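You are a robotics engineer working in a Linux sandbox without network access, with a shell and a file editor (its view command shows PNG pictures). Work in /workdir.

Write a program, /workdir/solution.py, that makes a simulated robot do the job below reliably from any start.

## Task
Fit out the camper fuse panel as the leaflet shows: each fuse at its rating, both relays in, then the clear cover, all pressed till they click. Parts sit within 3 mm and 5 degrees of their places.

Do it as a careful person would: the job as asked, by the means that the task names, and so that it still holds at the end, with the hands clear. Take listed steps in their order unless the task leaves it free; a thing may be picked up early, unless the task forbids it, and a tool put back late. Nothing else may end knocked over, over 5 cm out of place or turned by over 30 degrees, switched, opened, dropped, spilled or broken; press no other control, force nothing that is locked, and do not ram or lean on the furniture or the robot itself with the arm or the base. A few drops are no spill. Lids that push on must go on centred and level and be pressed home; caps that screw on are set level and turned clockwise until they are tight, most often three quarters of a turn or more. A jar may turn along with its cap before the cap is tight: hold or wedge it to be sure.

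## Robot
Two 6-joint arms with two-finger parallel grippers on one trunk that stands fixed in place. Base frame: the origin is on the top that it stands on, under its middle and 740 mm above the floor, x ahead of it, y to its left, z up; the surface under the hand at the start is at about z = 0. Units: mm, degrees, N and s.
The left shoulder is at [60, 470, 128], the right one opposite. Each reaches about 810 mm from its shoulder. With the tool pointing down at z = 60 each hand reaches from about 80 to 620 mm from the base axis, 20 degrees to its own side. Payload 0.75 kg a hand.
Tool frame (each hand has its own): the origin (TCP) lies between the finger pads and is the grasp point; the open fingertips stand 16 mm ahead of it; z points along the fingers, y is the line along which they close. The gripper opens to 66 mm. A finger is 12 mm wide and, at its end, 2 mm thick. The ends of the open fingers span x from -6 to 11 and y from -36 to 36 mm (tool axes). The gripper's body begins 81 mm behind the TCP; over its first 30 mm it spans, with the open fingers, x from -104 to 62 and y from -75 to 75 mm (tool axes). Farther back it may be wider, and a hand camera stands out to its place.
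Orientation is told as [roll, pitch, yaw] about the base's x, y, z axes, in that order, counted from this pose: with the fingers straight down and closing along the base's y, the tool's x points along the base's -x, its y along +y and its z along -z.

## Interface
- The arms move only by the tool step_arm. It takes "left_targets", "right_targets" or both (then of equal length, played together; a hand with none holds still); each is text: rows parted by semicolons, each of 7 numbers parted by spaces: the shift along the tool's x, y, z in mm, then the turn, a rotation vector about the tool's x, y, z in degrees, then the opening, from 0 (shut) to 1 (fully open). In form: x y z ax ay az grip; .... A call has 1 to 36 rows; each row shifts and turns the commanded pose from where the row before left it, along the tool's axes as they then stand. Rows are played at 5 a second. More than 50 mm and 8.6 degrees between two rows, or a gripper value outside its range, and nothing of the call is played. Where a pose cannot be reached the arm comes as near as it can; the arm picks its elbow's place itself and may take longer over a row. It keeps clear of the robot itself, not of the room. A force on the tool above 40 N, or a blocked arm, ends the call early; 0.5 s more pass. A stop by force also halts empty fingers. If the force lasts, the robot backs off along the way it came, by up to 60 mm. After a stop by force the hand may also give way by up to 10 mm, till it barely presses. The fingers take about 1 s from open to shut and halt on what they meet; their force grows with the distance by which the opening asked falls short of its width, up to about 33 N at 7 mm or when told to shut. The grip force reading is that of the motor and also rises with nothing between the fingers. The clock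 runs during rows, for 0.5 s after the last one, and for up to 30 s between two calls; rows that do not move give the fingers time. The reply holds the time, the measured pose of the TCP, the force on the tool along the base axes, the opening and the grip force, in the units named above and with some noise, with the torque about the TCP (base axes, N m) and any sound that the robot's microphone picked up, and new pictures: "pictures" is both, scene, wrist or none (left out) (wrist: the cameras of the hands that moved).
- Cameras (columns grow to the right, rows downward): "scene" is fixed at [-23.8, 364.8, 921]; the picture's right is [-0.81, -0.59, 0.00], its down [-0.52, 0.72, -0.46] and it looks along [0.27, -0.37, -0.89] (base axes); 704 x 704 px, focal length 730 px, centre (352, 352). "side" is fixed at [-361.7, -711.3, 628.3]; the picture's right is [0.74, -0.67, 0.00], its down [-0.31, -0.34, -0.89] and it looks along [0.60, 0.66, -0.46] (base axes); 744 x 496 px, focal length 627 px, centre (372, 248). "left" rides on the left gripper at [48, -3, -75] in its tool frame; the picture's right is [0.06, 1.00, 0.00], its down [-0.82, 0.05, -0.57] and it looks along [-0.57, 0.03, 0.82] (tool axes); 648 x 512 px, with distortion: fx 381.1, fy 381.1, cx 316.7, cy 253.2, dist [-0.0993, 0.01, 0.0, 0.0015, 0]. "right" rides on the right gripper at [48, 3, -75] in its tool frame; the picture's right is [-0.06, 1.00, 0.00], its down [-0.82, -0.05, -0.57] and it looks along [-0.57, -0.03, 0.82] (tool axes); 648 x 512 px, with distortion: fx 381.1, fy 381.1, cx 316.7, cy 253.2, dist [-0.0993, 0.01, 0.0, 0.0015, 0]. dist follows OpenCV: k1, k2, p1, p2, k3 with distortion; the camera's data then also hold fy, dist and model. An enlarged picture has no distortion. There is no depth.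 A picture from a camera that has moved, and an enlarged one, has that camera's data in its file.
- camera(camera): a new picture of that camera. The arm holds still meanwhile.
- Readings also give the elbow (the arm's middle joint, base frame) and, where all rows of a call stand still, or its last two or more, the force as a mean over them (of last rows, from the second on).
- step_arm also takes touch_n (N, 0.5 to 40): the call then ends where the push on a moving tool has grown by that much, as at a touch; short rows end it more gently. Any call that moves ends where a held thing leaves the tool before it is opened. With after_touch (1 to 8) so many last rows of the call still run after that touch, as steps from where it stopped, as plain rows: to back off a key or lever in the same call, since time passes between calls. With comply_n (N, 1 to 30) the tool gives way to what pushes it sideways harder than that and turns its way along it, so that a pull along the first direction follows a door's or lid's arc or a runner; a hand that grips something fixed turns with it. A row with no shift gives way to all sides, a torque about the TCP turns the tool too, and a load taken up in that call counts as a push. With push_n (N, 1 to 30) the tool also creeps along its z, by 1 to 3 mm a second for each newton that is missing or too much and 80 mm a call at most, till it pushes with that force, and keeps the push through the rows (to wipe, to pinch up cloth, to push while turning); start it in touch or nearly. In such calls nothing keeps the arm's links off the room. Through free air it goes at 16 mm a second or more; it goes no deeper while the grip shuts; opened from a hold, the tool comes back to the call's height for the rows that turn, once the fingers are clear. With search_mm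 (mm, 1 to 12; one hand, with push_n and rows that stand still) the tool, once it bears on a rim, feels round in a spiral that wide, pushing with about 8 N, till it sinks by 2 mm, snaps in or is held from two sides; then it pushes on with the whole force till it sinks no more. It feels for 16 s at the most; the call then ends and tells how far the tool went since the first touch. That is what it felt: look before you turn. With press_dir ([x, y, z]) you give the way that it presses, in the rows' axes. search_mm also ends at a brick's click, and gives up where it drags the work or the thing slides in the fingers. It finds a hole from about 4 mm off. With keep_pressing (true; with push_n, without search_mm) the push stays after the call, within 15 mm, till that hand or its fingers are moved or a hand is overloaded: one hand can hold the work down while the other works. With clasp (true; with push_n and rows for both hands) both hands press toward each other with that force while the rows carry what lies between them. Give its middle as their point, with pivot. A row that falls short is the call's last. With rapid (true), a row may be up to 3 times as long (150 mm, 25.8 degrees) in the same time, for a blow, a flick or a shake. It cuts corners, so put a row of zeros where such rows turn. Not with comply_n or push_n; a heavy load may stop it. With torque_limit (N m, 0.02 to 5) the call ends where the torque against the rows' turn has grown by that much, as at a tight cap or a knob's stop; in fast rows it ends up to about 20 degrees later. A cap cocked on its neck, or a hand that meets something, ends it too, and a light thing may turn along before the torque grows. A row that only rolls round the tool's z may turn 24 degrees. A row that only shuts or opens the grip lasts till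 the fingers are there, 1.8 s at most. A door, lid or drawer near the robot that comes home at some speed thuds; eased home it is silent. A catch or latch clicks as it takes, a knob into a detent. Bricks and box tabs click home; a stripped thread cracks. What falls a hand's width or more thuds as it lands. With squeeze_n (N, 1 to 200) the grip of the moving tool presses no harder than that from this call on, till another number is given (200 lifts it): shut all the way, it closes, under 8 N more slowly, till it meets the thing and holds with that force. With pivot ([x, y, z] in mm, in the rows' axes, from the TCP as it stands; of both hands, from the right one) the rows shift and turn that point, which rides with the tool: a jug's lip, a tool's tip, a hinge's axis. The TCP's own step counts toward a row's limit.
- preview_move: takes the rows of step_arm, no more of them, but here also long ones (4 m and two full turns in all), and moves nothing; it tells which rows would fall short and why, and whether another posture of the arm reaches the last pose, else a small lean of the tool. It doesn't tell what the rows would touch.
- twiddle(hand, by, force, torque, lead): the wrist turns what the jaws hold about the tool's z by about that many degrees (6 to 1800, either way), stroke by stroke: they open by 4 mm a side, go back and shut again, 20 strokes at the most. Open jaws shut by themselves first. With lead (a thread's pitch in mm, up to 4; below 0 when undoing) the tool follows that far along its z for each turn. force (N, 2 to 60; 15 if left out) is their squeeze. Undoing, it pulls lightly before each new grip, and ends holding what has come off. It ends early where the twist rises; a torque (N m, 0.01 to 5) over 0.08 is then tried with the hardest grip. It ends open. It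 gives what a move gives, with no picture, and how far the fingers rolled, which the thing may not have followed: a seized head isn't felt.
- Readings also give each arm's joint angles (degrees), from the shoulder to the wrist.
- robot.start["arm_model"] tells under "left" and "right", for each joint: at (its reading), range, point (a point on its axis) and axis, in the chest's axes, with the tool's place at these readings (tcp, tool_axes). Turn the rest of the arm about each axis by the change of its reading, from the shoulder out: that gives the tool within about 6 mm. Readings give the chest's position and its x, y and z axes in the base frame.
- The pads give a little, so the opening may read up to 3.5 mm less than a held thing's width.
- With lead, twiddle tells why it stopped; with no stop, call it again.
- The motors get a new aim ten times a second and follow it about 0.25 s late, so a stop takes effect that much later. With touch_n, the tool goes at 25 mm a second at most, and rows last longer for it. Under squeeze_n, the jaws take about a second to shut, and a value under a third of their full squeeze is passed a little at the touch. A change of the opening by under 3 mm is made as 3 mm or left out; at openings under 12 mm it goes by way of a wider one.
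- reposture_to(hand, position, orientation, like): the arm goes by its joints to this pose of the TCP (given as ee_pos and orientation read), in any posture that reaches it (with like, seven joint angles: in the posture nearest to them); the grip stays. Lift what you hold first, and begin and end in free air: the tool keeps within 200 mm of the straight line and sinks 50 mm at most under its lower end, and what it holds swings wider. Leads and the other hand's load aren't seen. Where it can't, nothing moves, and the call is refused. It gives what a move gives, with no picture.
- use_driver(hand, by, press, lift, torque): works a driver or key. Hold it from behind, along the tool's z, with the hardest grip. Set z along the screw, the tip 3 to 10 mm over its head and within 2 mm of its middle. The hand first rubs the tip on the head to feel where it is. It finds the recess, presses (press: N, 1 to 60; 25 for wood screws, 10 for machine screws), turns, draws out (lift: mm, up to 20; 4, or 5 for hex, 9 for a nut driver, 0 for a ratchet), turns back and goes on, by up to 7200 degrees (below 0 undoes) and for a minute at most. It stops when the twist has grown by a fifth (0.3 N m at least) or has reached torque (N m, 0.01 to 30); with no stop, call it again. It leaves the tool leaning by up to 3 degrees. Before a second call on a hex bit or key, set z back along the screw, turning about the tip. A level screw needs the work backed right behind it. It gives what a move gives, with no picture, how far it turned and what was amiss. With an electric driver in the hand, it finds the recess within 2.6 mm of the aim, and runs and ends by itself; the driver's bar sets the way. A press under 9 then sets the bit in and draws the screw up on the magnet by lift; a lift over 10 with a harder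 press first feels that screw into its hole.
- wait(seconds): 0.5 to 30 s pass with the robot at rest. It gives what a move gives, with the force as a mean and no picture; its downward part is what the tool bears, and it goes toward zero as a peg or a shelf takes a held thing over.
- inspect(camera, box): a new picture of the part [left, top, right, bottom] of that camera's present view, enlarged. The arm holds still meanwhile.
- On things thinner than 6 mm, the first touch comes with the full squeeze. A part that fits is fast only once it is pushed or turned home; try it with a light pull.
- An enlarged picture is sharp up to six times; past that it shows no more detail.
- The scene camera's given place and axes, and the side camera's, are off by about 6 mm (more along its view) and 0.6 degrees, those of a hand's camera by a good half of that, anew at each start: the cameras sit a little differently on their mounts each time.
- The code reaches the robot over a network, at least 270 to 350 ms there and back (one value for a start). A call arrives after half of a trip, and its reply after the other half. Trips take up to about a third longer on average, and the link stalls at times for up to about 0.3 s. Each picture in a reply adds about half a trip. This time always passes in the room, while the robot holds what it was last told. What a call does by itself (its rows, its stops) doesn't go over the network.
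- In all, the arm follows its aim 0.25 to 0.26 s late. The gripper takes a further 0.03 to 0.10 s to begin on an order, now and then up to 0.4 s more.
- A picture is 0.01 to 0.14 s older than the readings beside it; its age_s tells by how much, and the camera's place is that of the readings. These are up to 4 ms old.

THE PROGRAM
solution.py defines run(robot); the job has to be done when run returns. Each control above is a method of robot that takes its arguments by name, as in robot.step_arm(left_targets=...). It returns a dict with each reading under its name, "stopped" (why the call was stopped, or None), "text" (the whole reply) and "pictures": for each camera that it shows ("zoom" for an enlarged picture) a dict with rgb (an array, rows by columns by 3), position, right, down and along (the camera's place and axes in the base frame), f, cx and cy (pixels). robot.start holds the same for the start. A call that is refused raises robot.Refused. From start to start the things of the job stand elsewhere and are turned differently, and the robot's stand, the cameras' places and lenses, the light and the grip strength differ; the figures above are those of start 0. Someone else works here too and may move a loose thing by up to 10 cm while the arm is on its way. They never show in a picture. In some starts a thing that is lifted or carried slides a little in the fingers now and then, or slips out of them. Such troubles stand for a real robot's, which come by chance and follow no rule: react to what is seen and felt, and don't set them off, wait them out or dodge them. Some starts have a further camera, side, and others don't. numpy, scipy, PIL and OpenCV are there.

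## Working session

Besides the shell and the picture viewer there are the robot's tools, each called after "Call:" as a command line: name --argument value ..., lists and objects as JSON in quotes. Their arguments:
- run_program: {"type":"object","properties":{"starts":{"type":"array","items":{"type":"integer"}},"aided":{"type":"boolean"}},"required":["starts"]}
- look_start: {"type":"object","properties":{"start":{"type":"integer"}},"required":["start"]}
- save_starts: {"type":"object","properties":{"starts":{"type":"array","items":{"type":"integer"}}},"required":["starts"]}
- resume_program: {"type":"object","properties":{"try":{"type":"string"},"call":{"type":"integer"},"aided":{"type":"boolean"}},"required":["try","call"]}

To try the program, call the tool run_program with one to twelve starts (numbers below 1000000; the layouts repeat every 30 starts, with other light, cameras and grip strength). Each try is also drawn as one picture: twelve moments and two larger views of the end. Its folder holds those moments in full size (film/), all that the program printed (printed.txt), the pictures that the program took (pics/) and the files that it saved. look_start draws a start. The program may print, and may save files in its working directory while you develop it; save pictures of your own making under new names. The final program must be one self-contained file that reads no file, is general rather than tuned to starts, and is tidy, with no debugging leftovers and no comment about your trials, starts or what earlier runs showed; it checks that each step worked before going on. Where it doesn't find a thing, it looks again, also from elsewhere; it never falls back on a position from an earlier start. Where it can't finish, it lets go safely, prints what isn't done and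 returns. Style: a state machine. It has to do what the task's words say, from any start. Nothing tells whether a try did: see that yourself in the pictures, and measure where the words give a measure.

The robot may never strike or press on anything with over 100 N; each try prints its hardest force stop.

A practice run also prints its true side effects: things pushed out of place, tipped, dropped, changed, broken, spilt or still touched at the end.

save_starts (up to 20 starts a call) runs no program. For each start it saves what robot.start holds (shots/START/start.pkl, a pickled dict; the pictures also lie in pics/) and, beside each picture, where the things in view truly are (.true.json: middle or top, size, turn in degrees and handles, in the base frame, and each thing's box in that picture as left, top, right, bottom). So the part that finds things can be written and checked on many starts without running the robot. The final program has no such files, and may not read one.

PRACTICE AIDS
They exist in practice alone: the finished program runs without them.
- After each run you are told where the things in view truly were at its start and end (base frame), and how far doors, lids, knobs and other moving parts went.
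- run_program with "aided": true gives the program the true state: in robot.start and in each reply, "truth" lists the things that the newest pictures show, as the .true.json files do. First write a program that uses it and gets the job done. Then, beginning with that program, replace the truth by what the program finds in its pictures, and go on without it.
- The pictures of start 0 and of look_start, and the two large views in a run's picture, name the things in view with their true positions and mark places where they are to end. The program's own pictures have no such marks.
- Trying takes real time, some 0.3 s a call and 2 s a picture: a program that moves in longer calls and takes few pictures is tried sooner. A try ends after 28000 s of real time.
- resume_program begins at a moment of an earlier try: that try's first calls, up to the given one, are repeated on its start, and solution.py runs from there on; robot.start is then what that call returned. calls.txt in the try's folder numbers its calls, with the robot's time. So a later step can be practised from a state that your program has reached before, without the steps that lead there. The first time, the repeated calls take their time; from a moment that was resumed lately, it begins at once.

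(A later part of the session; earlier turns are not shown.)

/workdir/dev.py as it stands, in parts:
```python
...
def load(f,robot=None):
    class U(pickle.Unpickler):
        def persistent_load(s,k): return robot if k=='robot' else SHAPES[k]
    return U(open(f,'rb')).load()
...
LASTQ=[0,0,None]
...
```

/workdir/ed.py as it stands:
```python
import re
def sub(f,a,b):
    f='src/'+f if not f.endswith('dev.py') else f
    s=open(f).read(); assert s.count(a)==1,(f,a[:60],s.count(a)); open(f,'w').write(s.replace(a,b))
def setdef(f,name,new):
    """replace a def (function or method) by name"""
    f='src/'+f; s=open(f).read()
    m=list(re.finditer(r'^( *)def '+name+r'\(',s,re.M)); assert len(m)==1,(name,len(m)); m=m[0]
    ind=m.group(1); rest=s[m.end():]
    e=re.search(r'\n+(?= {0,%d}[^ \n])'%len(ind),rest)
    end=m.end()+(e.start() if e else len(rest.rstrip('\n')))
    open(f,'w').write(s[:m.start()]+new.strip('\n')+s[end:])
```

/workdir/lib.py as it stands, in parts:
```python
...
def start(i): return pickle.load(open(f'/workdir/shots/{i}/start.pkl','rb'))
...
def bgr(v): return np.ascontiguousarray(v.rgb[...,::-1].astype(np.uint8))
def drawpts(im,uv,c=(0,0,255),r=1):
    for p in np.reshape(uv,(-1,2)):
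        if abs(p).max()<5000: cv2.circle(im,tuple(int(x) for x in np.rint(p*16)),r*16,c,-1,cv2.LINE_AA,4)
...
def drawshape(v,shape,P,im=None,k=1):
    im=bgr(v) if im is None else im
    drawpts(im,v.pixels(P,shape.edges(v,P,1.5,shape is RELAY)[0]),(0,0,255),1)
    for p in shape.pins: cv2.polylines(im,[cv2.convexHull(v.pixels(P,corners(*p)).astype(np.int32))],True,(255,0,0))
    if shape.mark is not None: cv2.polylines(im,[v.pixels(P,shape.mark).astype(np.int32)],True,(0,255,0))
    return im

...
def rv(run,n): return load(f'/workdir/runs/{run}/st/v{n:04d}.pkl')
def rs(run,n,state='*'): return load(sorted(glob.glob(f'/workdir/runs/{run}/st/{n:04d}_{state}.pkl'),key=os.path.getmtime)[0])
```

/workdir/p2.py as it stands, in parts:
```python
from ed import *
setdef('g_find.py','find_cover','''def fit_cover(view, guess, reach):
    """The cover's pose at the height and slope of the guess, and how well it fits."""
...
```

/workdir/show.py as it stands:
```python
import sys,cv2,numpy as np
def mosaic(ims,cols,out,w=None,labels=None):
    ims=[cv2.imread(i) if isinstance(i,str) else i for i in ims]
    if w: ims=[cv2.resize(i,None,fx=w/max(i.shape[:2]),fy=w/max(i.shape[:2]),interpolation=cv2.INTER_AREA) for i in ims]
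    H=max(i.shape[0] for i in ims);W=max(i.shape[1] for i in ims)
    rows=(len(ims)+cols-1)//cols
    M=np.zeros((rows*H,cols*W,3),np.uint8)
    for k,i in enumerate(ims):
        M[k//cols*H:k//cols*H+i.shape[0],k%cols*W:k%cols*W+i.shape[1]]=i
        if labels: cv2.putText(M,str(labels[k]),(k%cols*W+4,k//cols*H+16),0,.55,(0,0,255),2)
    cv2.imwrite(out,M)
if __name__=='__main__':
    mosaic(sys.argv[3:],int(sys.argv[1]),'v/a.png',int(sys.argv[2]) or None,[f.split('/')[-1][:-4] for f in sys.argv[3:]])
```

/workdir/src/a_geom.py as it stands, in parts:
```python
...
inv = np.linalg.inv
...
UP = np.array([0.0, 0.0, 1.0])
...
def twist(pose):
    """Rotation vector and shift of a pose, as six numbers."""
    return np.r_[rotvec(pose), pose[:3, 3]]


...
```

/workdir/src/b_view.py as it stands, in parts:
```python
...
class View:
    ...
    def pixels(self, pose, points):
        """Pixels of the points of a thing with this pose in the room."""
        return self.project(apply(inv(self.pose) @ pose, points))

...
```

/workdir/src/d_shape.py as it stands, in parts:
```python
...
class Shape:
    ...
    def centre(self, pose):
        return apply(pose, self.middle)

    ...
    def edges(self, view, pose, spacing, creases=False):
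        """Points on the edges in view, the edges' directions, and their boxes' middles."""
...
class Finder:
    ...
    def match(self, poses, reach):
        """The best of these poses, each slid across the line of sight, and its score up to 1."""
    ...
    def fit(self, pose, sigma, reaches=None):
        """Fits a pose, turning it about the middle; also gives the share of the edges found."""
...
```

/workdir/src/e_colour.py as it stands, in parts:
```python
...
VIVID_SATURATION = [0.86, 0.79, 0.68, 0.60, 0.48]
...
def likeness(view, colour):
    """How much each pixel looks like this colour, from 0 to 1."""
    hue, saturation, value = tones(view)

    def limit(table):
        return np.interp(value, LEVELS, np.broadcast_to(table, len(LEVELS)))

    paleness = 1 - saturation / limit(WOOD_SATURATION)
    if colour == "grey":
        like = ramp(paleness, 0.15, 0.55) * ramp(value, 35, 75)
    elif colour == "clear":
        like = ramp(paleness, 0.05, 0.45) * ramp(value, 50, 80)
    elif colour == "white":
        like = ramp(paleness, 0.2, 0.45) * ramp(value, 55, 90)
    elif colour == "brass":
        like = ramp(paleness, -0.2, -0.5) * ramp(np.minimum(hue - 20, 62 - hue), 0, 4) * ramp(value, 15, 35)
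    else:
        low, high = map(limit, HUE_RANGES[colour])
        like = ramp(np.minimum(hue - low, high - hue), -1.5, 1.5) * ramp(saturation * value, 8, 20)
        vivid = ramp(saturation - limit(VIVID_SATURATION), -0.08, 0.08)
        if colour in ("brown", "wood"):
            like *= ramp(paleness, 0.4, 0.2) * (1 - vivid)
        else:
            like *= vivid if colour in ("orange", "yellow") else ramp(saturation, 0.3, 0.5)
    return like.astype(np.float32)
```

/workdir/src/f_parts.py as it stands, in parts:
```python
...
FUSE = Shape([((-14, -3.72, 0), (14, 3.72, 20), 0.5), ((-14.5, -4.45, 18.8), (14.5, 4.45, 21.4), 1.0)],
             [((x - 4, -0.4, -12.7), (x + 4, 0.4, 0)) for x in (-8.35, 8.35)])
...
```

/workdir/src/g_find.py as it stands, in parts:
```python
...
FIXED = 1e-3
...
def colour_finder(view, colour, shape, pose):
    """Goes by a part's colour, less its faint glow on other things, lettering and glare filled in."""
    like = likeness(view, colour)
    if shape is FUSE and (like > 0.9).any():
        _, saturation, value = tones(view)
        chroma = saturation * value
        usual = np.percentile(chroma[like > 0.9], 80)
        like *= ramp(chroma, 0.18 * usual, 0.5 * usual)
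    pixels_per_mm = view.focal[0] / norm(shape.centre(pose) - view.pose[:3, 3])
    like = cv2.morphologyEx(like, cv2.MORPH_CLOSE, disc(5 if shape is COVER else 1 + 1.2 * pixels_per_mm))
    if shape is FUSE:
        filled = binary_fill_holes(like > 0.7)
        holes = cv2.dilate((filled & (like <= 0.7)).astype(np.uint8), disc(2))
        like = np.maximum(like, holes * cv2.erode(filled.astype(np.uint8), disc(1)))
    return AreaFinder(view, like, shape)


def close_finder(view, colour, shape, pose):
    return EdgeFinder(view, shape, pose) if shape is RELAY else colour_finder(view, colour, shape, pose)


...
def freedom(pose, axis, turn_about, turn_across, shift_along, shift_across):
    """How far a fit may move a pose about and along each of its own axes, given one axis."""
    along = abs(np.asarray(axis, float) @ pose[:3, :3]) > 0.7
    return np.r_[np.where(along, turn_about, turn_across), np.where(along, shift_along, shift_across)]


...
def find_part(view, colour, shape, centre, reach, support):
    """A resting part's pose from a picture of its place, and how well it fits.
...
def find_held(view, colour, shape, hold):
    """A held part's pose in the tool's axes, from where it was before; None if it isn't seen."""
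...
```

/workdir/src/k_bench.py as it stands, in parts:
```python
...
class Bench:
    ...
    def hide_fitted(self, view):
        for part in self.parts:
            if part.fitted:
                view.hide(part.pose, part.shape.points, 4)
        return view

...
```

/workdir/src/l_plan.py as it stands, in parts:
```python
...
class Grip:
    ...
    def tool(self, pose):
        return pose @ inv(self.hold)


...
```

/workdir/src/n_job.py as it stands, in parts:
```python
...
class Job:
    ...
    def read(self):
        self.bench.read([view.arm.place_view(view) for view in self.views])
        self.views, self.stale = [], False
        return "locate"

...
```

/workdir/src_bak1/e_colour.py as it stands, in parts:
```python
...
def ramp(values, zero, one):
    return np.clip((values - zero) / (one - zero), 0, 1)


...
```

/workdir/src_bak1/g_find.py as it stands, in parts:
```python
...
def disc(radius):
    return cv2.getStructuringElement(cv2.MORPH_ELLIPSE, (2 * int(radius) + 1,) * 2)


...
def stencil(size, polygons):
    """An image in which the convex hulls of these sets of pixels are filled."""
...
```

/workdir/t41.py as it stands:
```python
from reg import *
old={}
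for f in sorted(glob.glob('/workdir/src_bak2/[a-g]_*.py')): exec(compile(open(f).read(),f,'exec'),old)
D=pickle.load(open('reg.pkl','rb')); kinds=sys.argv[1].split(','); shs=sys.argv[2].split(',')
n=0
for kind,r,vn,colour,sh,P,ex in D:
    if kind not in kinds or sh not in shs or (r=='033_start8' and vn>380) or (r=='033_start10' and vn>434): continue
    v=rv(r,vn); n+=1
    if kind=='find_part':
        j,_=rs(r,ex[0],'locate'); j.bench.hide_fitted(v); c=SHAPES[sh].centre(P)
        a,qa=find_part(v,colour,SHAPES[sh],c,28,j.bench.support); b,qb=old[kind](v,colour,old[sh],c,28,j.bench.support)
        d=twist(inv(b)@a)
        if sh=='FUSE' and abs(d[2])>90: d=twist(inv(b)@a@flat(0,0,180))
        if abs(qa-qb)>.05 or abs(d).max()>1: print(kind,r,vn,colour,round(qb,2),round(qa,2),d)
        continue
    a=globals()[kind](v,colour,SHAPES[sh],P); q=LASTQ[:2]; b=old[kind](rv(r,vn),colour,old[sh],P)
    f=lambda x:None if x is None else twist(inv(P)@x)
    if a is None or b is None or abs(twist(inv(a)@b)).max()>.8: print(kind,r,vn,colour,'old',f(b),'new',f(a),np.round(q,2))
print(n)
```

```bash
cd /workdir && cat > p3.py <<'E'
from ed import *
sub('e_colour.py','''        vivid = ramp(saturation - limit(VIVID_SATURATION), -0.08, 0.08)
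''','''        vivid = ramp(saturation - limit(VIVID_SATURATION), -0.08, 0.08)
        if colour == "yellow":  # paled by glare, it still differs from wood in hue
            vivid = np.maximum(vivid, ramp(hue, 41, 45) * ramp(saturation, 0.28, 0.38))
''')
sub('g_find.py','''        filled = binary_fill_holes(like > 0.7)
        holes = cv2.dilate((filled & (like <= 0.7)).astype(np.uint8), disc(2))
        like = np.maximum(like, holes * cv2.erode(filled.astype(np.uint8), disc(1)))
''','''        filled = binary_fill_holes(like > 0.7).astype(np.uint8)
        patches = cv2.findContours(filled, cv2.RETR_EXTERNAL, cv2.CHAIN_APPROX_SIMPLE)[0]
        hulls = stencil(view.size, [patch[:, 0] for patch in patches])
        filled |= cv2.erode(hulls, disc(1 + pixels_per_mm))
        holes = cv2.dilate(filled * (like <= 0.7), disc(2))
        like = np.maximum(like, holes * cv2.erode(filled, disc(1)))
''')
E
python p3.py && python reg.py 036 040 041 && sed -i 's/src_bak2/src_bak4/' t41.py && (python t41.py find_again FUSE > /tmp/a.txt & python t41.py find_held FUSE > /tmp/b.txt; wait; cat /tmp/a.txt /tmp/b.txt | cut -c1-170)
```

```text
Counter({('find_held', 'FUSE'): 499, ('find_held', 'RELAY'): 323, ('find_part', 'FUSE'): 238, ('find_again', 'FUSE'): 187, ('find_held', 'COVER'): 137, ('find_part', 'RELAY'): 104, ('find_again', 'RELAY'): 98, ('find_again', 'COVER'): 62})
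find_again 036_start16 151 yellow old [-0.   -0.    0.09 -0.16 -0.02 -1.46] new [-0.    0.   -0.11 -0.08  0.09  0.03] [0.89 0.59]
find_again 040_start13 372 yellow old [ 0.   -0.14 -0.   -0.19  1.54 -0.83] new [ 0.    0.09 -0.   -0.36  0.99  0.07] [0.99 0.75]
find_again 040_start17 303 yellow old [-0.   -0.    0.41 -2.86  3.86  2.74] new [-0.   -0.    0.42  1.62  3.9   2.74] [0.47 0.65]
find_again 040_start17 316 yellow old [-0.    0.    0.18  3.52 -4.36  3.61] new [ 0.    0.    0.2   5.04 -4.34  3.63] [0.55 0.66]
find_again 040_start17 326 yellow old None new [-0.   -0.   -0.48 -2.71  4.19  2.61] [0.42 0.49]
find_again 040_start17 344 yellow old [-0.    0.   -0.89 11.45 -9.04  5.94] new [ 0.    0.   -1.17 10.69 -8.95  8.41] [0.56 0.26]
find_again 040_start17 346 yellow old None new None [0.39 0.24]
find_again 040_start17 350 yellow old [-0.    0.    0.93  3.29 -2.98  3.56] new [ 0.    0.    0.91  3.52 -3.26  2.68] [0.6  0.55]
find_again 040_start17 374 yellow old None new [ 0.   -0.   -6.67 -0.89  0.04  0.04] [0.26 0.44]
find_again 040_start17 508 blue old None new None [ 0.46 -0.18]
find_again 040_start18 169 yellow old [ 0.    0.59 -0.    0.22  0.66  1.09] new [ 0.   -0.42  0.    0.32  0.68  1.02] [0.54 0.7 ]
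find_again 040_start18 219 yellow old None new [ 0.    0.47  0.   -0.69  0.84  0.93] [0.85 0.75]
find_again 040_start18 223 yellow old None new None [ 0.   -0.96]
find_again 040_start18 286 yellow old [ 0.   -0.03  0.   -0.07  1.21  0.15] new [ 0.   -0.47  0.    0.06  0.45  1.02] [0.97 0.62]
find_again 040_start18 323 yellow old None new [ 0.   -0.42  0.    0.58  1.39 -1.57] [0.93 0.7 ]
find_again 040_start18 344 yellow old None new [0.   0.1  0.   0.08 1.42 0.  ] [0.95 0.71]
find_again 040_start18 350 yellow old [-0.    0.    0.19 -1.16 -5.4  -5.05] new [ 0.    0.    0.12  1.15 -5.38 -5.05] [0.   0.74]
find_again 040_start20 118 red old None new None [ 0.   -0.95]
find_again 040_start20 155 red old None new [-0.   -0.17  0.   -0.34 -1.26 -0.26] [0.59 0.67]
find_again 040_start20 159 red old None new [ 0.   -0.07 -0.   -0.31 -1.32  0.4 ] [0.56 0.67]
find_again 040_start20 411 blue old None new None [ 0.   -0.03]
find_again 040_start21 171 green old None new None [0.   0.38]
find_again 040_start21 227 red old None new None [ 0.   -0.57]
find_again 040_start21 267 red old None new None [ 0.   -0.65]
find_again 040_start21 293 red old None new None [0.14 0.5 ]
find_again 040_start21 299 red old [ -0.     0.     0.29 -13.98  -1.75  -3.06] new [ -0.     0.     0.28 -13.45  -1.98  -1.11] [0.39 0.54]
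find_again 040_start21 314 red old None new None [0.   0.36]
find_again 040_start21 344 yellow old None new [ 0.   -0.   -0.02 -6.45 -9.55 -3.86] [0.84 0.51]
find_again 040_start21 349 yellow old None new None [ 0.   -0.33]
find_again 040_start21 416 blue old None new None [ 0.   -0.33]
find_again 040_start21 442 blue old None new None [ 0.  -0.1]
find_again 040_start21 469 blue old None new None [ 0.   -0.36]
find_again 040_start21 474 blue old None new None [ 0.12 -0.06]
find_again 040_start21 478 blue old None new None [ 0.29 -0.07]
find_again 040_start21 505 blue old None new None [ 0.   -0.34]
find_again 040_start21 510 blue old None new None [ 0.   -0.06]
find_again 040_start21 514 blue old None new None [ 0.29 -0.04]
find_again 040_start21 541 blue old None new None [ 0.   -0.35]
187Traceback (most recent call last):
  File "/workdir/t41.py", line 16, in <module>
    a=globals()[kind](v,colour,SHAPES[sh],P); q=LASTQ[:2]; b=old[kind](rv(r,vn),colour,old[sh],P)
                                                             ~~~~~~~~~^^^^^^^^^^^^^^^^^^^^^^^^^^^
  File "/workdir/src_bak4/g_find.py", line 258, in find_held
    best, quality = finder.fit(first, sigma / [1 + 30 * blindness(shape, hold), 1, 1, 1, 1, 1])
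                                                        ~~~~~~~~~^^^^^^^^^^^^^
  File "/workdir/src_bak4/g_find.py", line 246, in blindness
    _, y, z = apply(inv(hold), EYE) - shape.high * UP
                               ^^^
NameError: name 'EYE' is not defined
```

```bash
cd /workdir && sed -i 's/\[a-g\]_/[a-i]_/' t41.py && (python t41.py find_part FUSE > /tmp/a.txt & python t41.py find_held FUSE > /tmp/b.txt; wait; cat /tmp/a.txt /tmp/b.txt | grep -v 040_start21 | cut -c1-170)
```

```text
find_part 036_start14 41 green 0.74 0.84 [ 0.  0. -0. -0. -0. -0.]
find_part 036_start16 41 green 0.43 0.52 [-0. -0. -0. -0. -0.  0.]
find_part 036_start5 233 orange 0.6 0.82 [ 0. -0. -0. -0.  0. -0.]
find_part 036_start8 37 green 0.61 0.66 [ 0. -0.  0. -0. -0.  0.]
find_part 040_start13 462 blue 0.37 0.59 [-0.    0.   -1.65  0.79  4.29  0.  ]
find_part 040_start13 465 blue 0.0 0.57 [-0.    0.   17.26  4.14 -5.12 -4.57]
find_part 040_start13 496 blue 0.0 0.58 [-0.   -0.   20.97 34.02 16.16  2.8 ]
find_part 040_start13 498 blue 0.0 0.65 [-18.96  88.54  18.96  10.68   4.06   3.57]
find_part 040_start13 532 blue 0.0 0.61 [-0.   -0.   24.6  43.57 18.81 10.51]
find_part 040_start13 568 blue 0.0 0.56 [-0.   -0.   21.73 42.58 18.35 10.19]
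find_part 040_start13 572 blue 0.0 0.65 [  0.    -0.    -1.03 -16.6   -2.95   2.47]
find_part 040_start17 329 yellow 0.58 0.6 [ 0.    0.   -0.36 -1.42  1.83 -6.  ]
find_part 040_start17 348 yellow 0.58 0.58 [ -0.     0.     0.06  -1.39  -4.22 -12.7 ]
find_part 040_start17 360 yellow 0.6 0.59 [  0.     0.     0.01  -9.26  -6.44 -20.  ]
find_part 040_start17 371 yellow 0.6 0.6 [ 0.   -0.   -0.   -1.75  4.08 12.7 ]
find_part 040_start17 376 yellow 0.64 0.61 [ -0.     0.    -0.17  -6.05   6.2  -20.  ]
find_part 040_start17 389 yellow 0.61 0.61 [ -0.    -0.    -0.07  11.5   -6.29 -20.  ]
find_part 040_start17 403 blue 0.0 0.0 [  0.     0.   -72.     6.76 -14.79 -11.66]
find_part 040_start17 431 blue 0.0 0.55 [ 0.   -0.   27.23 11.47 23.14  3.73]
find_part 040_start17 433 blue 0.0 0.0 [ 0.    0.    0.    9.75 -2.88 -3.48]
find_part 040_start17 458 blue 0.0 0.54 [-56.09  86.69 -86.69 -30.48  11.45 -31.56]
find_part 040_start17 484 blue 0.0 0.52 [  0.     0.   -81.47 -13.13   6.07 -24.07]
find_part 040_start18 193 yellow 0.53 0.71 [-0.   -0.46  0.    0.1   0.    0.13]
find_part 040_start18 215 yellow 0.81 0.74 [ 0.   -0.08  0.   -0.05  0.   -0.  ]
find_part 040_start18 221 yellow 0.6 0.72 [-0.   -0.07  0.    0.03 -0.    0.2 ]
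find_part 040_start18 225 yellow 0.0 0.0 [  0.     0.    -0.    -1.88 -28.61   0.18]
find_part 040_start18 260 yellow 0.43 0.69 [-0.    0.03 -0.    0.04 -0.   -0.03]
find_part 040_start18 282 yellow 0.77 0.85 [ 0.   -0.26  0.    0.1   0.    0.08]
find_part 040_start18 321 yellow 0.67 0.74 [ 0.   -0.14 -0.    0.02  0.   -0.11]
find_part 040_start18 325 yellow 0.48 0.77 [-90.    -0.62   0.62   0.19 -17.36   4.45]
find_part 040_start18 346 yellow 0.48 0.75 [-90.    -0.21   0.21  -0.   -17.43   4.45]
find_part 040_start20 275 yellow 0.59 0.72 [  0.   180.     0.     0.07  -0.    21.74]
find_part 040_start20 387 blue 0.0 0.56 [-0.   -0.   11.86 42.72 24.27 11.5 ]
238
find_held 036_start11 50 green old [ 0.04 -0.04  0.02  0.   -0.02 -0.05] new [ 0.96 -1.47  0.84  0.31 -0.53 -1.22] [0.87 0.  ]
find_held 036_start13 284 orange old [-1.26  1.54  0.95 -0.02  0.64 -1.42] new [ 0.02 -0.07 -0.06  0.01 -0.02  0.04] [0.66 0.78]
find_held 036_start16 161 yellow old [ 0.  0.  0. -0. -0. -0.] new [-0.1   0.07  0.11  0.06  0.23  0.84] [0.91 0.8 ]
find_held 036_start2 135 yellow old [-0.    0.02 -0.01 -0.    0.    0.  ] new [-0.28  0.38 -0.07  0.11  0.42  1.33] [0.87 0.82]
find_held 036_start2 249 orange old [-0.01  0.13  0.18 -0.04 -0.01  0.01] new [-4.74  0.36  0.55 -0.34  1.07 -1.29] [0.74 0.82]
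find_held 036_start5 51 green old [ 0.07  0.2  -0.07 -0.05 -0.03 -0.06] new [ 0.57 -1.66  0.84  0.13 -0.29 -0.65] [0.7  0.68]
find_held 040_start13 236 red old [ 0.31  0.1   0.05 -0.01 -0.    0.25] new [ 4.45  0.71  0.38 -0.59  2.47 -2.26] [0.68 0.84]
find_held 040_start13 357 yellow old [ 0.21 -0.09 -0.18  0.   -0.04  0.05] new [-0.93  0.03  0.16 -0.01 -0.21 -0.01] [0.87 0.82]
find_held 040_start17 203 yellow old [-0.14  0.11 -0.05 -0.03 -0.02 -0.05] new [-1.26  0.27  0.14 -0.07 -0.17 -0.37] [0.74 0.83]
find_held 040_start17 217 yellow old [-2.52  0.36  0.3  -0.01 -0.41 -1.67] new [-3.42 -1.06  0.62  0.31 -0.74 -2.4 ] [0.69 0.89]
find_held 040_start17 521 blue old [ 0.   -0.01  0.01  0.   -0.   -0.  ] new [-3.97 -0.1  -0.06  0.01 -0.47 -0.57] [0.89 0.89]
find_held 040_start17 560 blue old [-11.59  -0.11   0.55   0.07  -2.61  -0.22] new [-12.68  -0.14   0.84   0.06  -2.78  -0.2 ] [0.75 0.88]
find_held 040_start17 587 blue old [-0.15  0.57 -1.62 -0.25 -1.73  0.52] new [ 0.36  0.37 -2.62 -0.13 -1.46  0.51] [0.77 0.88]
find_held 040_start18 138 yellow old [ 0.01 -0.04  0.11  0.01 -0.    0.  ] new [-4.05 -0.49  0.67  0.06 -0.56 -0.2 ] [0.71 0.86]
find_held 040_start18 140 yellow old [ 0.09  0.04 -0.08 -0.01  0.02  0.01] new [-6.83  0.24 -0.25 -0.02 -0.65 -0.07] [0.73 0.86]
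find_held 040_start18 176 yellow old [ 0.02  0.09  0.17 -0.02  0.01 -0.01] new [-2.39 -0.09 -0.59  0.15 -0.06 -0.24] [0.8  0.86]
find_held 040_start18 178 yellow old [-1.33 -0.18 -0.58  0.11 -0.26  0.06] new [-4.   -0.3  -0.91  0.14 -0.86  0.1 ] [0.84 0.86]
find_held 040_start18 180 yellow old [-0.   -0.   -0.01  0.   -0.    0.  ] new [-1.98 -0.09 -0.33  0.06 -0.45  0.02] [0.93 0.86]
find_held 040_start18 304 yellow old [ 0.08  0.13  0.25 -0.03 -0.01  0.01] new [-1.83 -0.16 -0.37  0.05 -0.47  0.03] [0.79 0.86]
find_held 040_start18 306 yellow old [-0.01 -0.5  -0.74  0.06 -0.33  0.26] new [-1.78 -0.38 -0.82  0.08 -0.68  0.25] [0.88 0.86]
find_held 040_start18 308 yellow old [-0.09  0.07  0.11 -0.01  0.01 -0.02] new [-1.97 -0.24 -0.45  0.08 -0.44 -0.  ] [0.88 0.86]
find_held 040_start18 518 orange old [ 0.02 -0.1  -0.04  0.04 -0.01  0.03] new [-1.31  1.96  0.83 -0.27  0.66 -2.23] [0.78 0.87]
find_held 040_start18 529 orange old [-1.13  0.31  0.08 -0.07 -0.36  0.31] new [-2.57  0.2   0.03 -0.51  0.37 -2.12] [0.72 0.87]
find_held 040_start19 132 yellow old [ 0.05  0.34 -0.26 -0.06 -0.03 -0.05] new [ 1.2  -0.04 -0.13  0.    0.14  0.17] [0.91 0.87]
find_held 040_start20 134 red old [ 6.98 -0.97 -0.95  0.31  1.29 -0.22] new [ 6.04 -0.96 -0.99  0.34  1.33 -0.3 ] [0.74 0.87]
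find_held 040_start20 171 red old [-0.4   0.05  0.11 -0.06  0.14 -0.1 ] new [ 3.04  0.25  0.55  0.13 -0.38  0.4 ] [0.7  0.87]
find_held 040_start20 200 red old [ 2.1  -0.27 -0.5   0.12 -0.13  0.2 ] new [-0.39 -0.3  -0.63  0.13 -0.69  0.18] [0.92 0.87]
find_held 040_start20 285 yellow old [-0.   -0.01 -0.01  0.    0.   -0.  ] new [ 2.61  0.51  0.38  0.38  2.02 -2.41] [0.79 0.87]
find_held 040_start20 287 yellow old [-0.52  1.15  0.38 -0.24 -0.34  0.38] new [ 1.19  0.44  0.29  0.34  1.55 -2.14] [0.75 0.87]
find_held 040_start20 290 yellow old [ 0.06 -0.18 -0.22  0.04  0.01  0.  ] new [ 3.36  0.33  0.   -0.03  0.78 -1.1 ] [0.74 0.87]
find_held 040_start20 317 yellow old [-0.05  0.11  0.07 -0.02  0.02 -0.05] new [-1.44 -1.11 -0.53  0.04  0.23 -0.6 ] [0.6  0.82]
find_held 041_start18 136 yellow old [-0.02 -0.03  0.06  0.01 -0.   -0.  ] new [-2.13 -0.16  0.29  0.02 -0.32 -0.14] [0.79 0.85]
find_held 041_start18 138 yellow old [ 2.04  0.28 -0.35 -0.04  0.43  0.27] new [-1.82  0.09 -0.02 -0.01 -0.21 -0.02] [0.73 0.85]
find_held 041_start18 142 yellow old [ 0.13  0.37 -0.43 -0.13  0.26  0.18] new [-2.32 -0.89  0.58  0.32  0.17  0.29] [0.47 0.86]
find_held 041_start18 152 yellow old [11.81  0.27  0.18 -0.38  2.64  1.02] new [24.23 -0.27  0.97 -0.27  4.08  1.24] [0.67 0.84]
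find_held 041_start18 253 blue old [ 0.04  0.08  0.03 -0.02 -0.02  0.07] new [-1.49  0.02 -0.02  0.7   0.76 -3.02] [0.7  0.87]
find_held 041_start19 144 yellow old [-0.   -0.01  0.01  0.    0.    0.  ] new [ 0.81  0.04 -0.03 -0.06  0.24  0.35] [0.91 0.79]
find_held 041_start19 157 yellow old [3.54 0.16 0.14 0.   0.61 1.51] new [ 4.64  0.16  0.07 -0.01  0.73  1.64] [0.95 0.79]
499
```

```bash
cd /workdir && cat > p4.py <<'E'
from ed import *
sub('g_find.py','''        filled = binary_fill_holes(like > 0.7).astype(np.uint8)
        patches = cv2.findContours(filled, cv2.RETR_EXTERNAL, cv2.CHAIN_APPROX_SIMPLE)[0]
        hulls = stencil(view.size, [patch[:, 0] for patch in patches])
        filled |= cv2.erode(hulls, disc(1 + pixels_per_mm))
        holes = cv2.dilate(filled * (like <= 0.7), disc(2))
        like = np.maximum(like, holes * cv2.erode(filled, disc(1)))
''','''        filled = binary_fill_holes(like > 0.7)
        holes = cv2.dilate((filled & (like <= 0.7)).astype(np.uint8), disc(2))
        like = np.maximum(like, holes * cv2.erode(filled.astype(np.uint8), disc(1)))
''')
sub('e_colour.py','''        if colour == "yellow":  # paled by glare, it still differs from wood in hue
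            vivid = np.maximum(vivid, ramp(hue, 41, 45) * ramp(saturation, 0.28, 0.38))
''','')
sub('e_colour.py','''        else:
            like *= vivid if colour in ("orange", "yellow") else ramp(saturation, 0.3, 0.5)
''','''        elif colour == "orange":
            like *= vivid
        elif colour == "yellow":  # paled by glare, it still differs from wood in hue
            like *= np.maximum(vivid, ramp(hue, 41, 45) * ramp(saturation, 0.28, 0.38))
        else:
            like *= ramp(saturation + 0.22 * ramp(value, 200, 250), 0.3, 0.5)
''')
sub('g_find.py','''        like *= ramp(chroma, 0.18 * usual, 0.5 * usual)
''','''        like *= np.maximum(ramp(chroma, 0.18 * usual, 0.5 * usual), ramp(chroma, 45, 65) * ramp(value, 200, 240))
''')
E
python p4.py && (python t41.py find_part,find_again FUSE > /tmp/a.txt & python t41.py find_held FUSE > /tmp/b.txt; wait; cat /tmp/a.txt /tmp/b.txt | grep -v "040_start21\|old None new None\|040_start17" | cut -c1-170)
```

```text
find_again 036_start16 151 yellow old [-0.   -0.    0.09 -0.16 -0.02 -1.46] new [-0.    0.   -0.11 -0.08  0.09  0.02] [0.89 0.59]
find_part 036_start5 182 blue 0.71 0.78 [-0.    0.    0.31  0.01  0.03  0.  ]
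find_again 040_start13 372 yellow old [ 0.   -0.14 -0.   -0.19  1.54 -0.83] new [ 0.    0.09 -0.   -0.36  0.99  0.08] [0.99 0.75]
find_again 040_start18 169 yellow old [ 0.    0.59 -0.    0.22  0.66  1.09] new [ 0.   -0.42  0.    0.32  0.68  1.02] [0.54 0.7 ]
find_part 040_start18 193 yellow 0.53 0.71 [-0.   -0.46  0.    0.1   0.    0.13]
find_part 040_start18 215 yellow 0.81 0.74 [ 0.   -0.08  0.   -0.05  0.   -0.  ]
find_again 040_start18 219 yellow old None new [ 0.    0.47  0.   -0.69  0.84  0.93] [0.85 0.75]
find_part 040_start18 221 yellow 0.6 0.72 [-0.   -0.07  0.    0.03 -0.    0.2 ]
find_part 040_start18 225 yellow 0.0 0.0 [  0.     0.    -0.    -1.88 -28.61   0.18]
find_part 040_start18 260 yellow 0.43 0.69 [-0.    0.03 -0.    0.04 -0.   -0.03]
find_part 040_start18 282 yellow 0.77 0.85 [ 0.   -0.25  0.    0.1   0.    0.08]
find_again 040_start18 286 yellow old [ 0.   -0.03  0.   -0.07  1.21  0.15] new [ 0.   -0.47  0.    0.06  0.45  1.02] [0.97 0.56]
find_part 040_start18 321 yellow 0.67 0.74 [ 0.   -0.13 -0.    0.02  0.   -0.11]
find_again 040_start18 323 yellow old None new [ 0.   -0.42  0.    0.58  1.39 -1.57] [0.93 0.7 ]
find_part 040_start18 325 yellow 0.48 0.77 [-90.    -0.62   0.62   0.19 -17.36   4.45]
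find_again 040_start18 344 yellow old None new [0.   0.1  0.   0.08 1.42 0.  ] [0.95 0.71]
find_part 040_start18 346 yellow 0.48 0.75 [-90.    -0.21   0.21  -0.   -17.43   4.45]
find_again 040_start18 350 yellow old [-0.    0.    0.19 -1.16 -5.4  -5.05] new [ 0.    0.    0.12  1.15 -5.38 -5.05] [0.   0.74]
find_again 040_start20 155 red old None new [ 0.   -0.16  0.   -0.34 -1.24 -0.35] [0.61 0.71]
find_again 040_start20 159 red old None new [ 0.   -0.03 -0.   -0.32 -1.31  0.32] [0.61 0.71]
find_part 040_start20 188 red 0.71 0.77 [-0.    0.07  0.   -0.01 -0.    0.07]
find_part 040_start20 275 yellow 0.59 0.69 [  0.   179.98   0.     0.08  -0.    21.75]
425
find_held 036_start16 161 yellow old [ 0.  0.  0. -0. -0. -0.] new [-0.1   0.07  0.11  0.06  0.23  0.84] [0.91 0.8 ]
find_held 036_start2 135 yellow old [-0.    0.02 -0.01 -0.    0.    0.  ] new [-0.28  0.38 -0.07  0.11  0.42  1.33] [0.87 0.82]
find_held 040_start13 149 red old [-0.14 -0.03 -0.28  0.01 -0.02 -0.01] new [-1.   -0.15 -0.49  0.01 -0.24 -0.15] [0.82 0.87]
find_held 040_start13 151 red old [ 0.01 -0.   -0.    0.    0.    0.  ] new [35.01  1.01  2.26  0.    3.38  1.2 ] [0.72 0.87]
find_held 040_start13 156 red old [-0.1   0.76  1.18 -0.19  0.02 -0.02] new [-1.02  0.75  0.86 -0.17 -0.13 -0.05] [0.77 0.87]
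find_held 040_start13 159 red old [-1.24 -0.13 -0.64  0.22 -0.75  0.08] new [ 1.53 -0.02 -0.21  0.22 -1.02  0.3 ] [0.86 0.87]
find_held 040_start13 238 red old [-0.07 -0.03 -0.01  0.01 -0.01 -0.01] new [ 6.18  0.54  0.12 -0.19  1.99  0.12] [0.76 0.87]
find_held 040_start13 357 yellow old [ 0.21 -0.09 -0.18  0.   -0.04  0.05] new [-0.97  0.03  0.17 -0.01 -0.21 -0.01] [0.87 0.82]
find_held 040_start13 383 yellow old [ 0.    0.06  0.03 -0.02  0.   -0.  ] new [-1.01  1.71  0.72 -0.14  0.3  -1.04] [0.82 0.59]
find_held 040_start18 138 yellow old [ 0.01 -0.04  0.11  0.01 -0.    0.  ] new [-4.06 -0.49  0.67  0.06 -0.56 -0.2 ] [0.71 0.86]
find_held 040_start18 140 yellow old [ 0.09  0.04 -0.08 -0.01  0.02  0.01] new [-6.83  0.24 -0.24 -0.02 -0.65 -0.07] [0.73 0.86]
find_held 040_start18 176 yellow old [ 0.02  0.09  0.17 -0.02  0.01 -0.01] new [-2.4   0.06 -0.38  0.11 -0.04 -0.26] [0.79 0.86]
find_held 040_start18 178 yellow old [-1.33 -0.18 -0.58  0.11 -0.26  0.06] new [-3.98 -0.31 -0.92  0.14 -0.86  0.1 ] [0.84 0.86]
find_held 040_start18 180 yellow old [-0.   -0.   -0.01  0.   -0.    0.  ] new [-1.98 -0.09 -0.33  0.06 -0.45  0.02] [0.93 0.86]
find_held 040_start18 304 yellow old [ 0.08  0.13  0.25 -0.03 -0.01  0.01] new [-1.83 -0.16 -0.37  0.05 -0.47  0.03] [0.79 0.86]
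find_held 040_start18 306 yellow old [-0.01 -0.5  -0.74  0.06 -0.33  0.26] new [-1.78 -0.38 -0.82  0.08 -0.68  0.25] [0.88 0.86]
find_held 040_start18 308 yellow old [-0.09  0.07  0.11 -0.01  0.01 -0.02] new [-1.96 -0.25 -0.46  0.08 -0.44  0.  ] [0.88 0.86]
find_held 040_start19 132 yellow old [ 0.05  0.34 -0.26 -0.06 -0.03 -0.05] new [ 1.2  -0.04 -0.13  0.    0.14  0.17] [0.91 0.87]
find_held 040_start20 198 red old [ 0.07  0.02  0.28 -0.01  0.    0.  ] new [-1.01 -0.01  0.14  0.01 -0.31 -0.06] [0.91 0.87]
find_held 040_start20 200 red old [ 2.1  -0.27 -0.5   0.12 -0.13  0.2 ] new [ 0.48 -0.21 -0.36  0.1  -0.47  0.12] [0.94 0.87]
find_held 040_start20 203 red old [-0.01 -0.06 -0.76  0.03 -0.02  0.  ] new [ 1.49 -0.22 -1.4   0.07 -0.01  0.09] [0.8  0.87]
find_held 040_start20 213 red old [ 0.83  0.39  0.03 -0.16 -1.15  2.11] new [ 1.99  0.72  1.08 -0.26 -1.15  2.19] [0.82 0.87]
find_held 040_start20 287 yellow old [-0.52  1.15  0.38 -0.24 -0.34  0.38] new [-2.15 -0.18 -0.11  0.09 -0.15 -0.19] [0.6  0.68]
find_held 040_start20 290 yellow old [ 0.06 -0.18 -0.22  0.04  0.01  0.  ] new [-1.45 -0.04 -0.26  0.03 -0.18 -0.2 ] [0.66 0.83]
find_held 041_start18 136 yellow old [-0.02 -0.03  0.06  0.01 -0.   -0.  ] new [-2.13 -0.16  0.29  0.02 -0.32 -0.14] [0.79 0.84]
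find_held 041_start18 138 yellow old [ 2.04  0.28 -0.35 -0.04  0.43  0.27] new [-1.83  0.09 -0.02 -0.01 -0.21 -0.02] [0.73 0.84]
find_held 041_start18 142 yellow old [ 0.13  0.37 -0.43 -0.13  0.26  0.18] new [-0.44 -0.49  0.07  0.12 -0.19 -0.1 ] [0.71 0.84]
find_held 041_start18 152 yellow old [11.81  0.27  0.18 -0.38  2.64  1.02] new [ 2.75 -0.49  0.86  0.1   0.32 -0.19] [0.7  0.84]
find_held 041_start19 144 yellow old [-0.   -0.01  0.01  0.    0.    0.  ] new [ 0.81  0.04 -0.03 -0.06  0.24  0.35] [0.91 0.86]
find_held 041_start19 157 yellow old [3.54 0.16 0.14 0.   0.61 1.51] new [ 4.64  0.16  0.07 -0.01  0.73  1.64] [0.95 0.86]
499
```

```bash
cd /workdir && cat > t54.py <<'E'
from lib import *
import re
ims=[];lab=[]
for r,n in [('040_start13',453),('040_start13',487),('040_start20',382),('041_start15',167),('036_start16',39),('041_start22',39)]:
    L=open(f'runs/{r}/log.txt').read(); i=re.search(rf'\[{n}\] t=\d+ locate',L).start()
    vn=int(re.search(r'find_part v(\d+)',L[i:])[1]); job,_=rs(r,n,'locate'); v=job.bench.hide_fitted(rv(r,vn)); part=job.part
    p,q=find_part(v,part.colour,FUSE,FUSE.centre(part.pose),28,job.bench.support)
    f=close_finder(v,part.colour,FUSE,p); fill=f.match([p],2)[1]; qq=f.fit(p,freedom(p,UP,5,FIXED,.3,5))[1]
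    like=cv2.cvtColor((f.image*255).astype(np.uint8),cv2.COLOR_GRAY2BGR); like[v.hidden>0,2]=160
    c=v.pixels(p,FUSE.middle).astype(int); cr=lambda im:cv2.resize(im[max(0,c[1]-130):c[1]+130,max(0,c[0]-130):c[0]+130],(480,480))
    ims+=[cr(bgr(v)),cr(drawshape(v,FUSE,p,like))]; lab+=[f'{r}/{n}',f'{q:.2f} fill{fill:.2f} q{qq:.2f}']
mosaic(ims,4,'v/a.png',420,lab)
E
python t54.py
```

```text
(no output)
```

View /workdir/v/a.png

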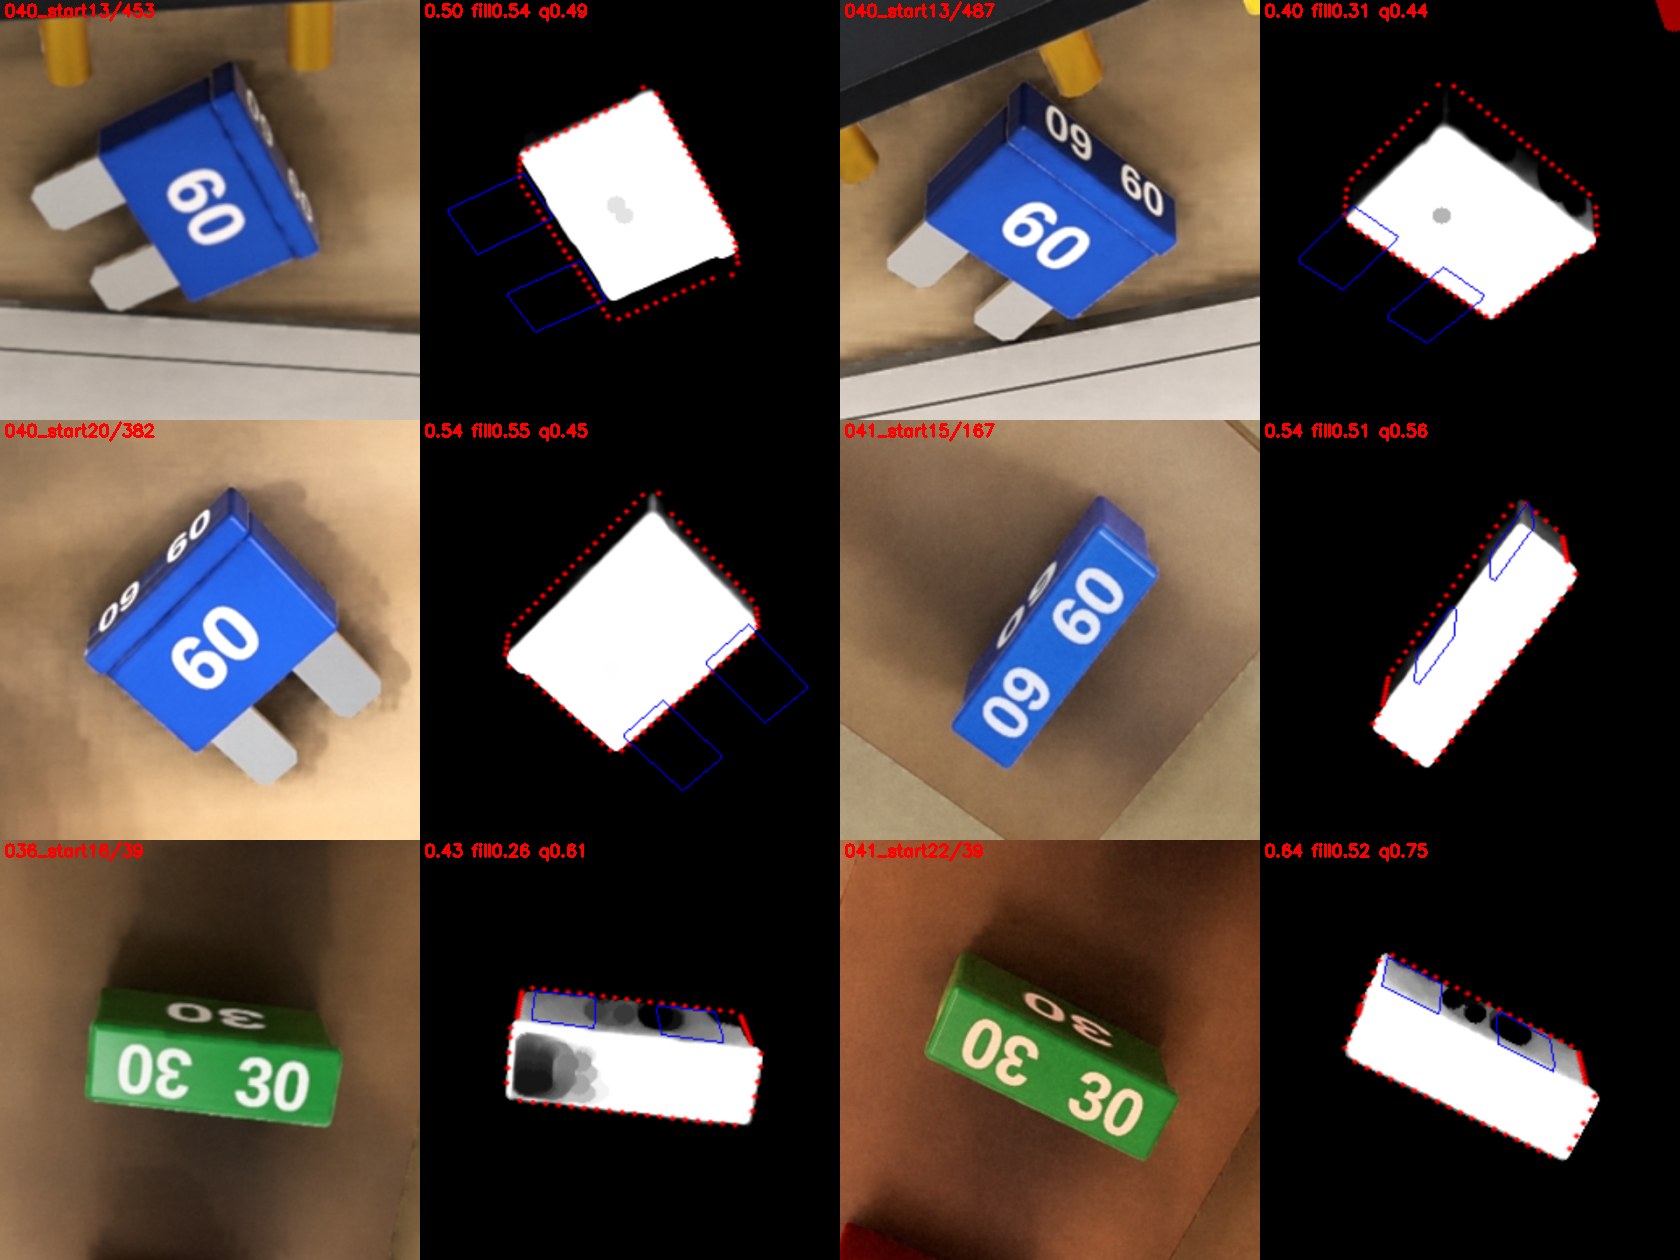

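```bash
cd /workdir && cat > p5.py <<'E'
from ed import *
sub('g_find.py','''        like *= np.maximum(ramp(chroma, 0.18 * usual, 0.5 * usual), ramp(chroma, 45, 65) * ramp(value, 200, 240))
''','''        glow = (0.1, 0.28) if colour in ("green", "blue") else (0.18, 0.5)
        glare = ramp(chroma, 45, 65) * ramp(value, 200, 240)
        like *= np.maximum(ramp(chroma / usual, *glow), glare)
''')
E
python p5.py && cat > t55.py <<'E'
from reg import *
old={}
for f in sorted(glob.glob('/workdir/src_bak4/[a-i]_*.py')): exec(compile(open(f).read(),f,'exec'),old)
oq=[0]; of=old['Finder'].fit
def _f(*a,**k):
    r=of(*a,**k); oq[0]=r[1]; return r
old['Finder'].fit=_f
D=pickle.load(open('reg.pkl','rb')); col=sys.argv[1]; S=collections.defaultdict(list)
for kind,r,vn,colour,sh,P,ex in D:
    if colour!=col or r in('040_start21','040_start17'): continue
    v=rv(r,vn)
    if kind=='find_part':
        j,_=rs(r,ex[0],'locate'); j.bench.hide_fitted(v); c=FUSE.centre(P)
        a,qa=find_part(v,colour,FUSE,c,28,j.bench.support); b,qb=old[kind](v,colour,old[sh],c,28,j.bench.support)
        if max(qa,qb)>.3: S[kind].append((qb,qa))
        if qa<qb-.08 or (qb<.3<qa): print(kind,r,vn,round(qb,2),round(qa,2))
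        continue
    a=globals()[kind](v,colour,FUSE,P); qa=LASTQ[0]; b=old[kind](rv(r,vn),colour,old[sh],P); S[kind].append((oq[0],qa))
    f=lambda x:None if x is None else twist(inv(P)@x)
    if (a is None)!=(b is None) or (a is not None and abs(twist(inv(a)@b)).max()>1.2): print(kind,r,vn,'old',f(b),'%.2f'%oq[0],'new',f(a),'%.2f'%qa)
for k,s in S.items(): print(col,k,len(s),np.mean(s,0),np.percentile(s,10,axis=0))
E
(python t55.py blue > /tmp/a.txt & python t55.py green > /tmp/b.txt; wait; cat /tmp/a.txt /tmp/b.txt | cut -c1-170)
```

```text
find_held 036_start11 199 old [-2.07  0.56 -0.39 -0.43  0.03 -0.56] 0.95 new [-2.03  0.43 -0.42 -0.34  0.23  0.94] 0.96
find_held 036_start14 193 old [ 2.83 -0.52 -0.25  0.14  0.61  1.45] 0.74 new [-6.44 -1.04 -0.51  0.29 -2.6   2.36] 0.98
find_held 036_start16 203 old [-1.27  0.49 -0.27 -0.16 -0.47 -0.07] 0.94 new [-1.14  0.97 -0.34 -0.36 -0.25  1.4 ] 0.96
find_held 036_start5 191 old [ 2.05  0.07  0.01 -0.02  0.71  0.01] 1.00 new [ 0.02  0.12  0.1  -0.04 -0.06  0.83] 1.00
find_held 036_start5 197 old [-0.01 -0.32  0.03  0.09  0.    0.04] 0.93 new [ 0.14 -0.73  0.07  0.14  0.21  1.55] 0.94
find_part 040_start13 561 0.0 0.6
find_held 040_start18 368 old [0.03 0.01 0.02 0.   0.02 0.02] 0.76 new [-2.96 -0.08 -0.05 -0.02  0.12  0.15] 0.75
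find_held 040_start18 370 old [-0.59 -0.    0.02  0.   -0.04  0.01] 0.75 new [-3.58  0.08 -0.06  0.    0.3   0.4 ] 0.77
find_held 040_start20 421 old [-0.03  0.01  0.1  -0.    0.   -0.  ] 0.90 new [ 1.97  0.    0.14  0.01 -0.35  0.17] 0.92
find_held 040_start20 423 old [ 0.   -0.01 -0.14  0.   -0.   -0.  ] 0.91 new [ 3.55 -0.08 -0.27  0.02 -0.01  0.19] 0.91
find_held 040_start20 425 old [-0.01 -0.01 -0.19  0.    0.   -0.  ] 0.85 new [ 2.21 -0.02 -0.23 -0.02  0.04  0.11] 0.87
find_held 040_start20 456 old [-0.    0.02  0.01 -0.01 -0.    0.  ] 0.42 new [-1.37  0.69  0.25  0.18  0.32 -1.62] 0.82
find_held 040_start20 466 old [-5.44  0.49 -0.5  -0.14 -1.68  0.6 ] 0.41 new [-2.18 -0.33 -0.9   0.08 -0.73  0.74] 0.27
find_held 041_start18 186 old [ 0.03 -0.    0.    0.    0.   -0.  ] 0.73 new [-2.21  0.04 -0.06 -0.04  0.36  0.26] 0.74
find_held 041_start18 188 old [-0.45 -0.14  0.06  0.02 -0.42 -0.14] 0.74 new [-4.91 -0.25  0.22  0.02 -0.4   0.14] 0.70
find_held 041_start18 192 old [ 1.85 -0.25  0.36  0.11 -0.23 -0.29] 0.65 new [-1.45 -0.34  0.47  0.    0.21  0.24] 0.63
find_held 041_start18 225 old [-0.17 -0.07 -0.27  0.02 -0.01 -0.01] 0.74 new [ 2.06 -0.11 -0.17  0.   -0.51  0.49] 0.72
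find_held 041_start18 227 old [ 1.23  0.28  0.72 -0.04  0.26  0.  ] 0.70 new [ 2.86  0.15  0.73 -0.03  0.07  0.27] 0.70
find_held 041_start18 230 old [-0.    0.    0.01 -0.    0.   -0.  ] 0.76 new [ 1.63  0.39  0.51 -0.06 -0.46  0.48] 0.72
find_held 041_start18 259 old [ 0.02  0.41  0.15 -0.13 -0.01  0.04] 0.49 new [-1.34 -0.56 -0.02  0.58  0.38 -1.82] 0.72
find_held 041_start22 204 old [ 2.39  1.72 -1.64 -0.6   0.35  0.14] 0.80 new [ 0.77  1.45 -1.26 -0.37  1.48  1.38] 0.84
blue find_part 37 [0.67 0.75] [0.4 0.6]
blue find_again 25 [0.8  0.89] [0.42 0.69]
blue find_held 90 [0.84 0.85] [0.69 0.71]
find_held 040_start13 52 old [ 0.    0.01 -0.   -0.   -0.   -0.  ] 0.90 new [-0.96 -0.21  0.08 -0.18  0.52  1.29] 0.91
find_held 041_start13 49 old [-0.3  -0.1  -0.03 -0.12  0.37  0.69] 0.91 new [-1.29 -0.32  0.08 -0.33  0.93  2.01] 0.92
green find_part 23 [0.74 0.82] [0.63 0.73]
green find_again 20 [0.96 0.97] [0.88 0.94]
green find_held 76 [0.91 0.92] [0.87 0.88]
```

```bash
cd /workdir && cat > t56.py <<'E'
from reg import *
old={}
for f in sorted(glob.glob('/workdir/src_bak4/[a-i]_*.py')): exec(compile(open(f).read(),f,'exec'),old)
D=pickle.load(open('reg.pkl','rb')); W=[('036_start14',193),('036_start5',197),('041_start18',188),('041_start13',49),('041_start18',259),('041_start18',198)]
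ims=[];lab=[]
for kind,r,vn,colour,sh,P,ex in D:
    if (r,vn) not in W or kind!='find_held': continue
    v=rv(r,vn); a=find_held(v,colour,FUSE,P); b=old[kind](rv(r,vn),colour,old[sh],P)
    im=np.clip(255*(bgr(v)/255.)**.6,0,255).astype(np.uint8); im=cv2.resize(im,None,fx=2,fy=2)
    for H,c in((b,(0,0,255)),(a,(0,255,255))):
        T=v.tool@H; drawpts(im,2*v.pixels(T,FUSE.edges(v,T,1.5)[0])+.5,c,2)
    c=(2*v.pixels(v.tool@a,FUSE.middle)).astype(int); ims.append(im[max(0,c[1]-300):c[1]+300,max(0,c[0]-400):c[0]+400]); lab.append(f'{r} {vn}')
mosaic(ims,3,'v/a.png',600,lab)
E
python t56.py
```

```text
(no output)
```

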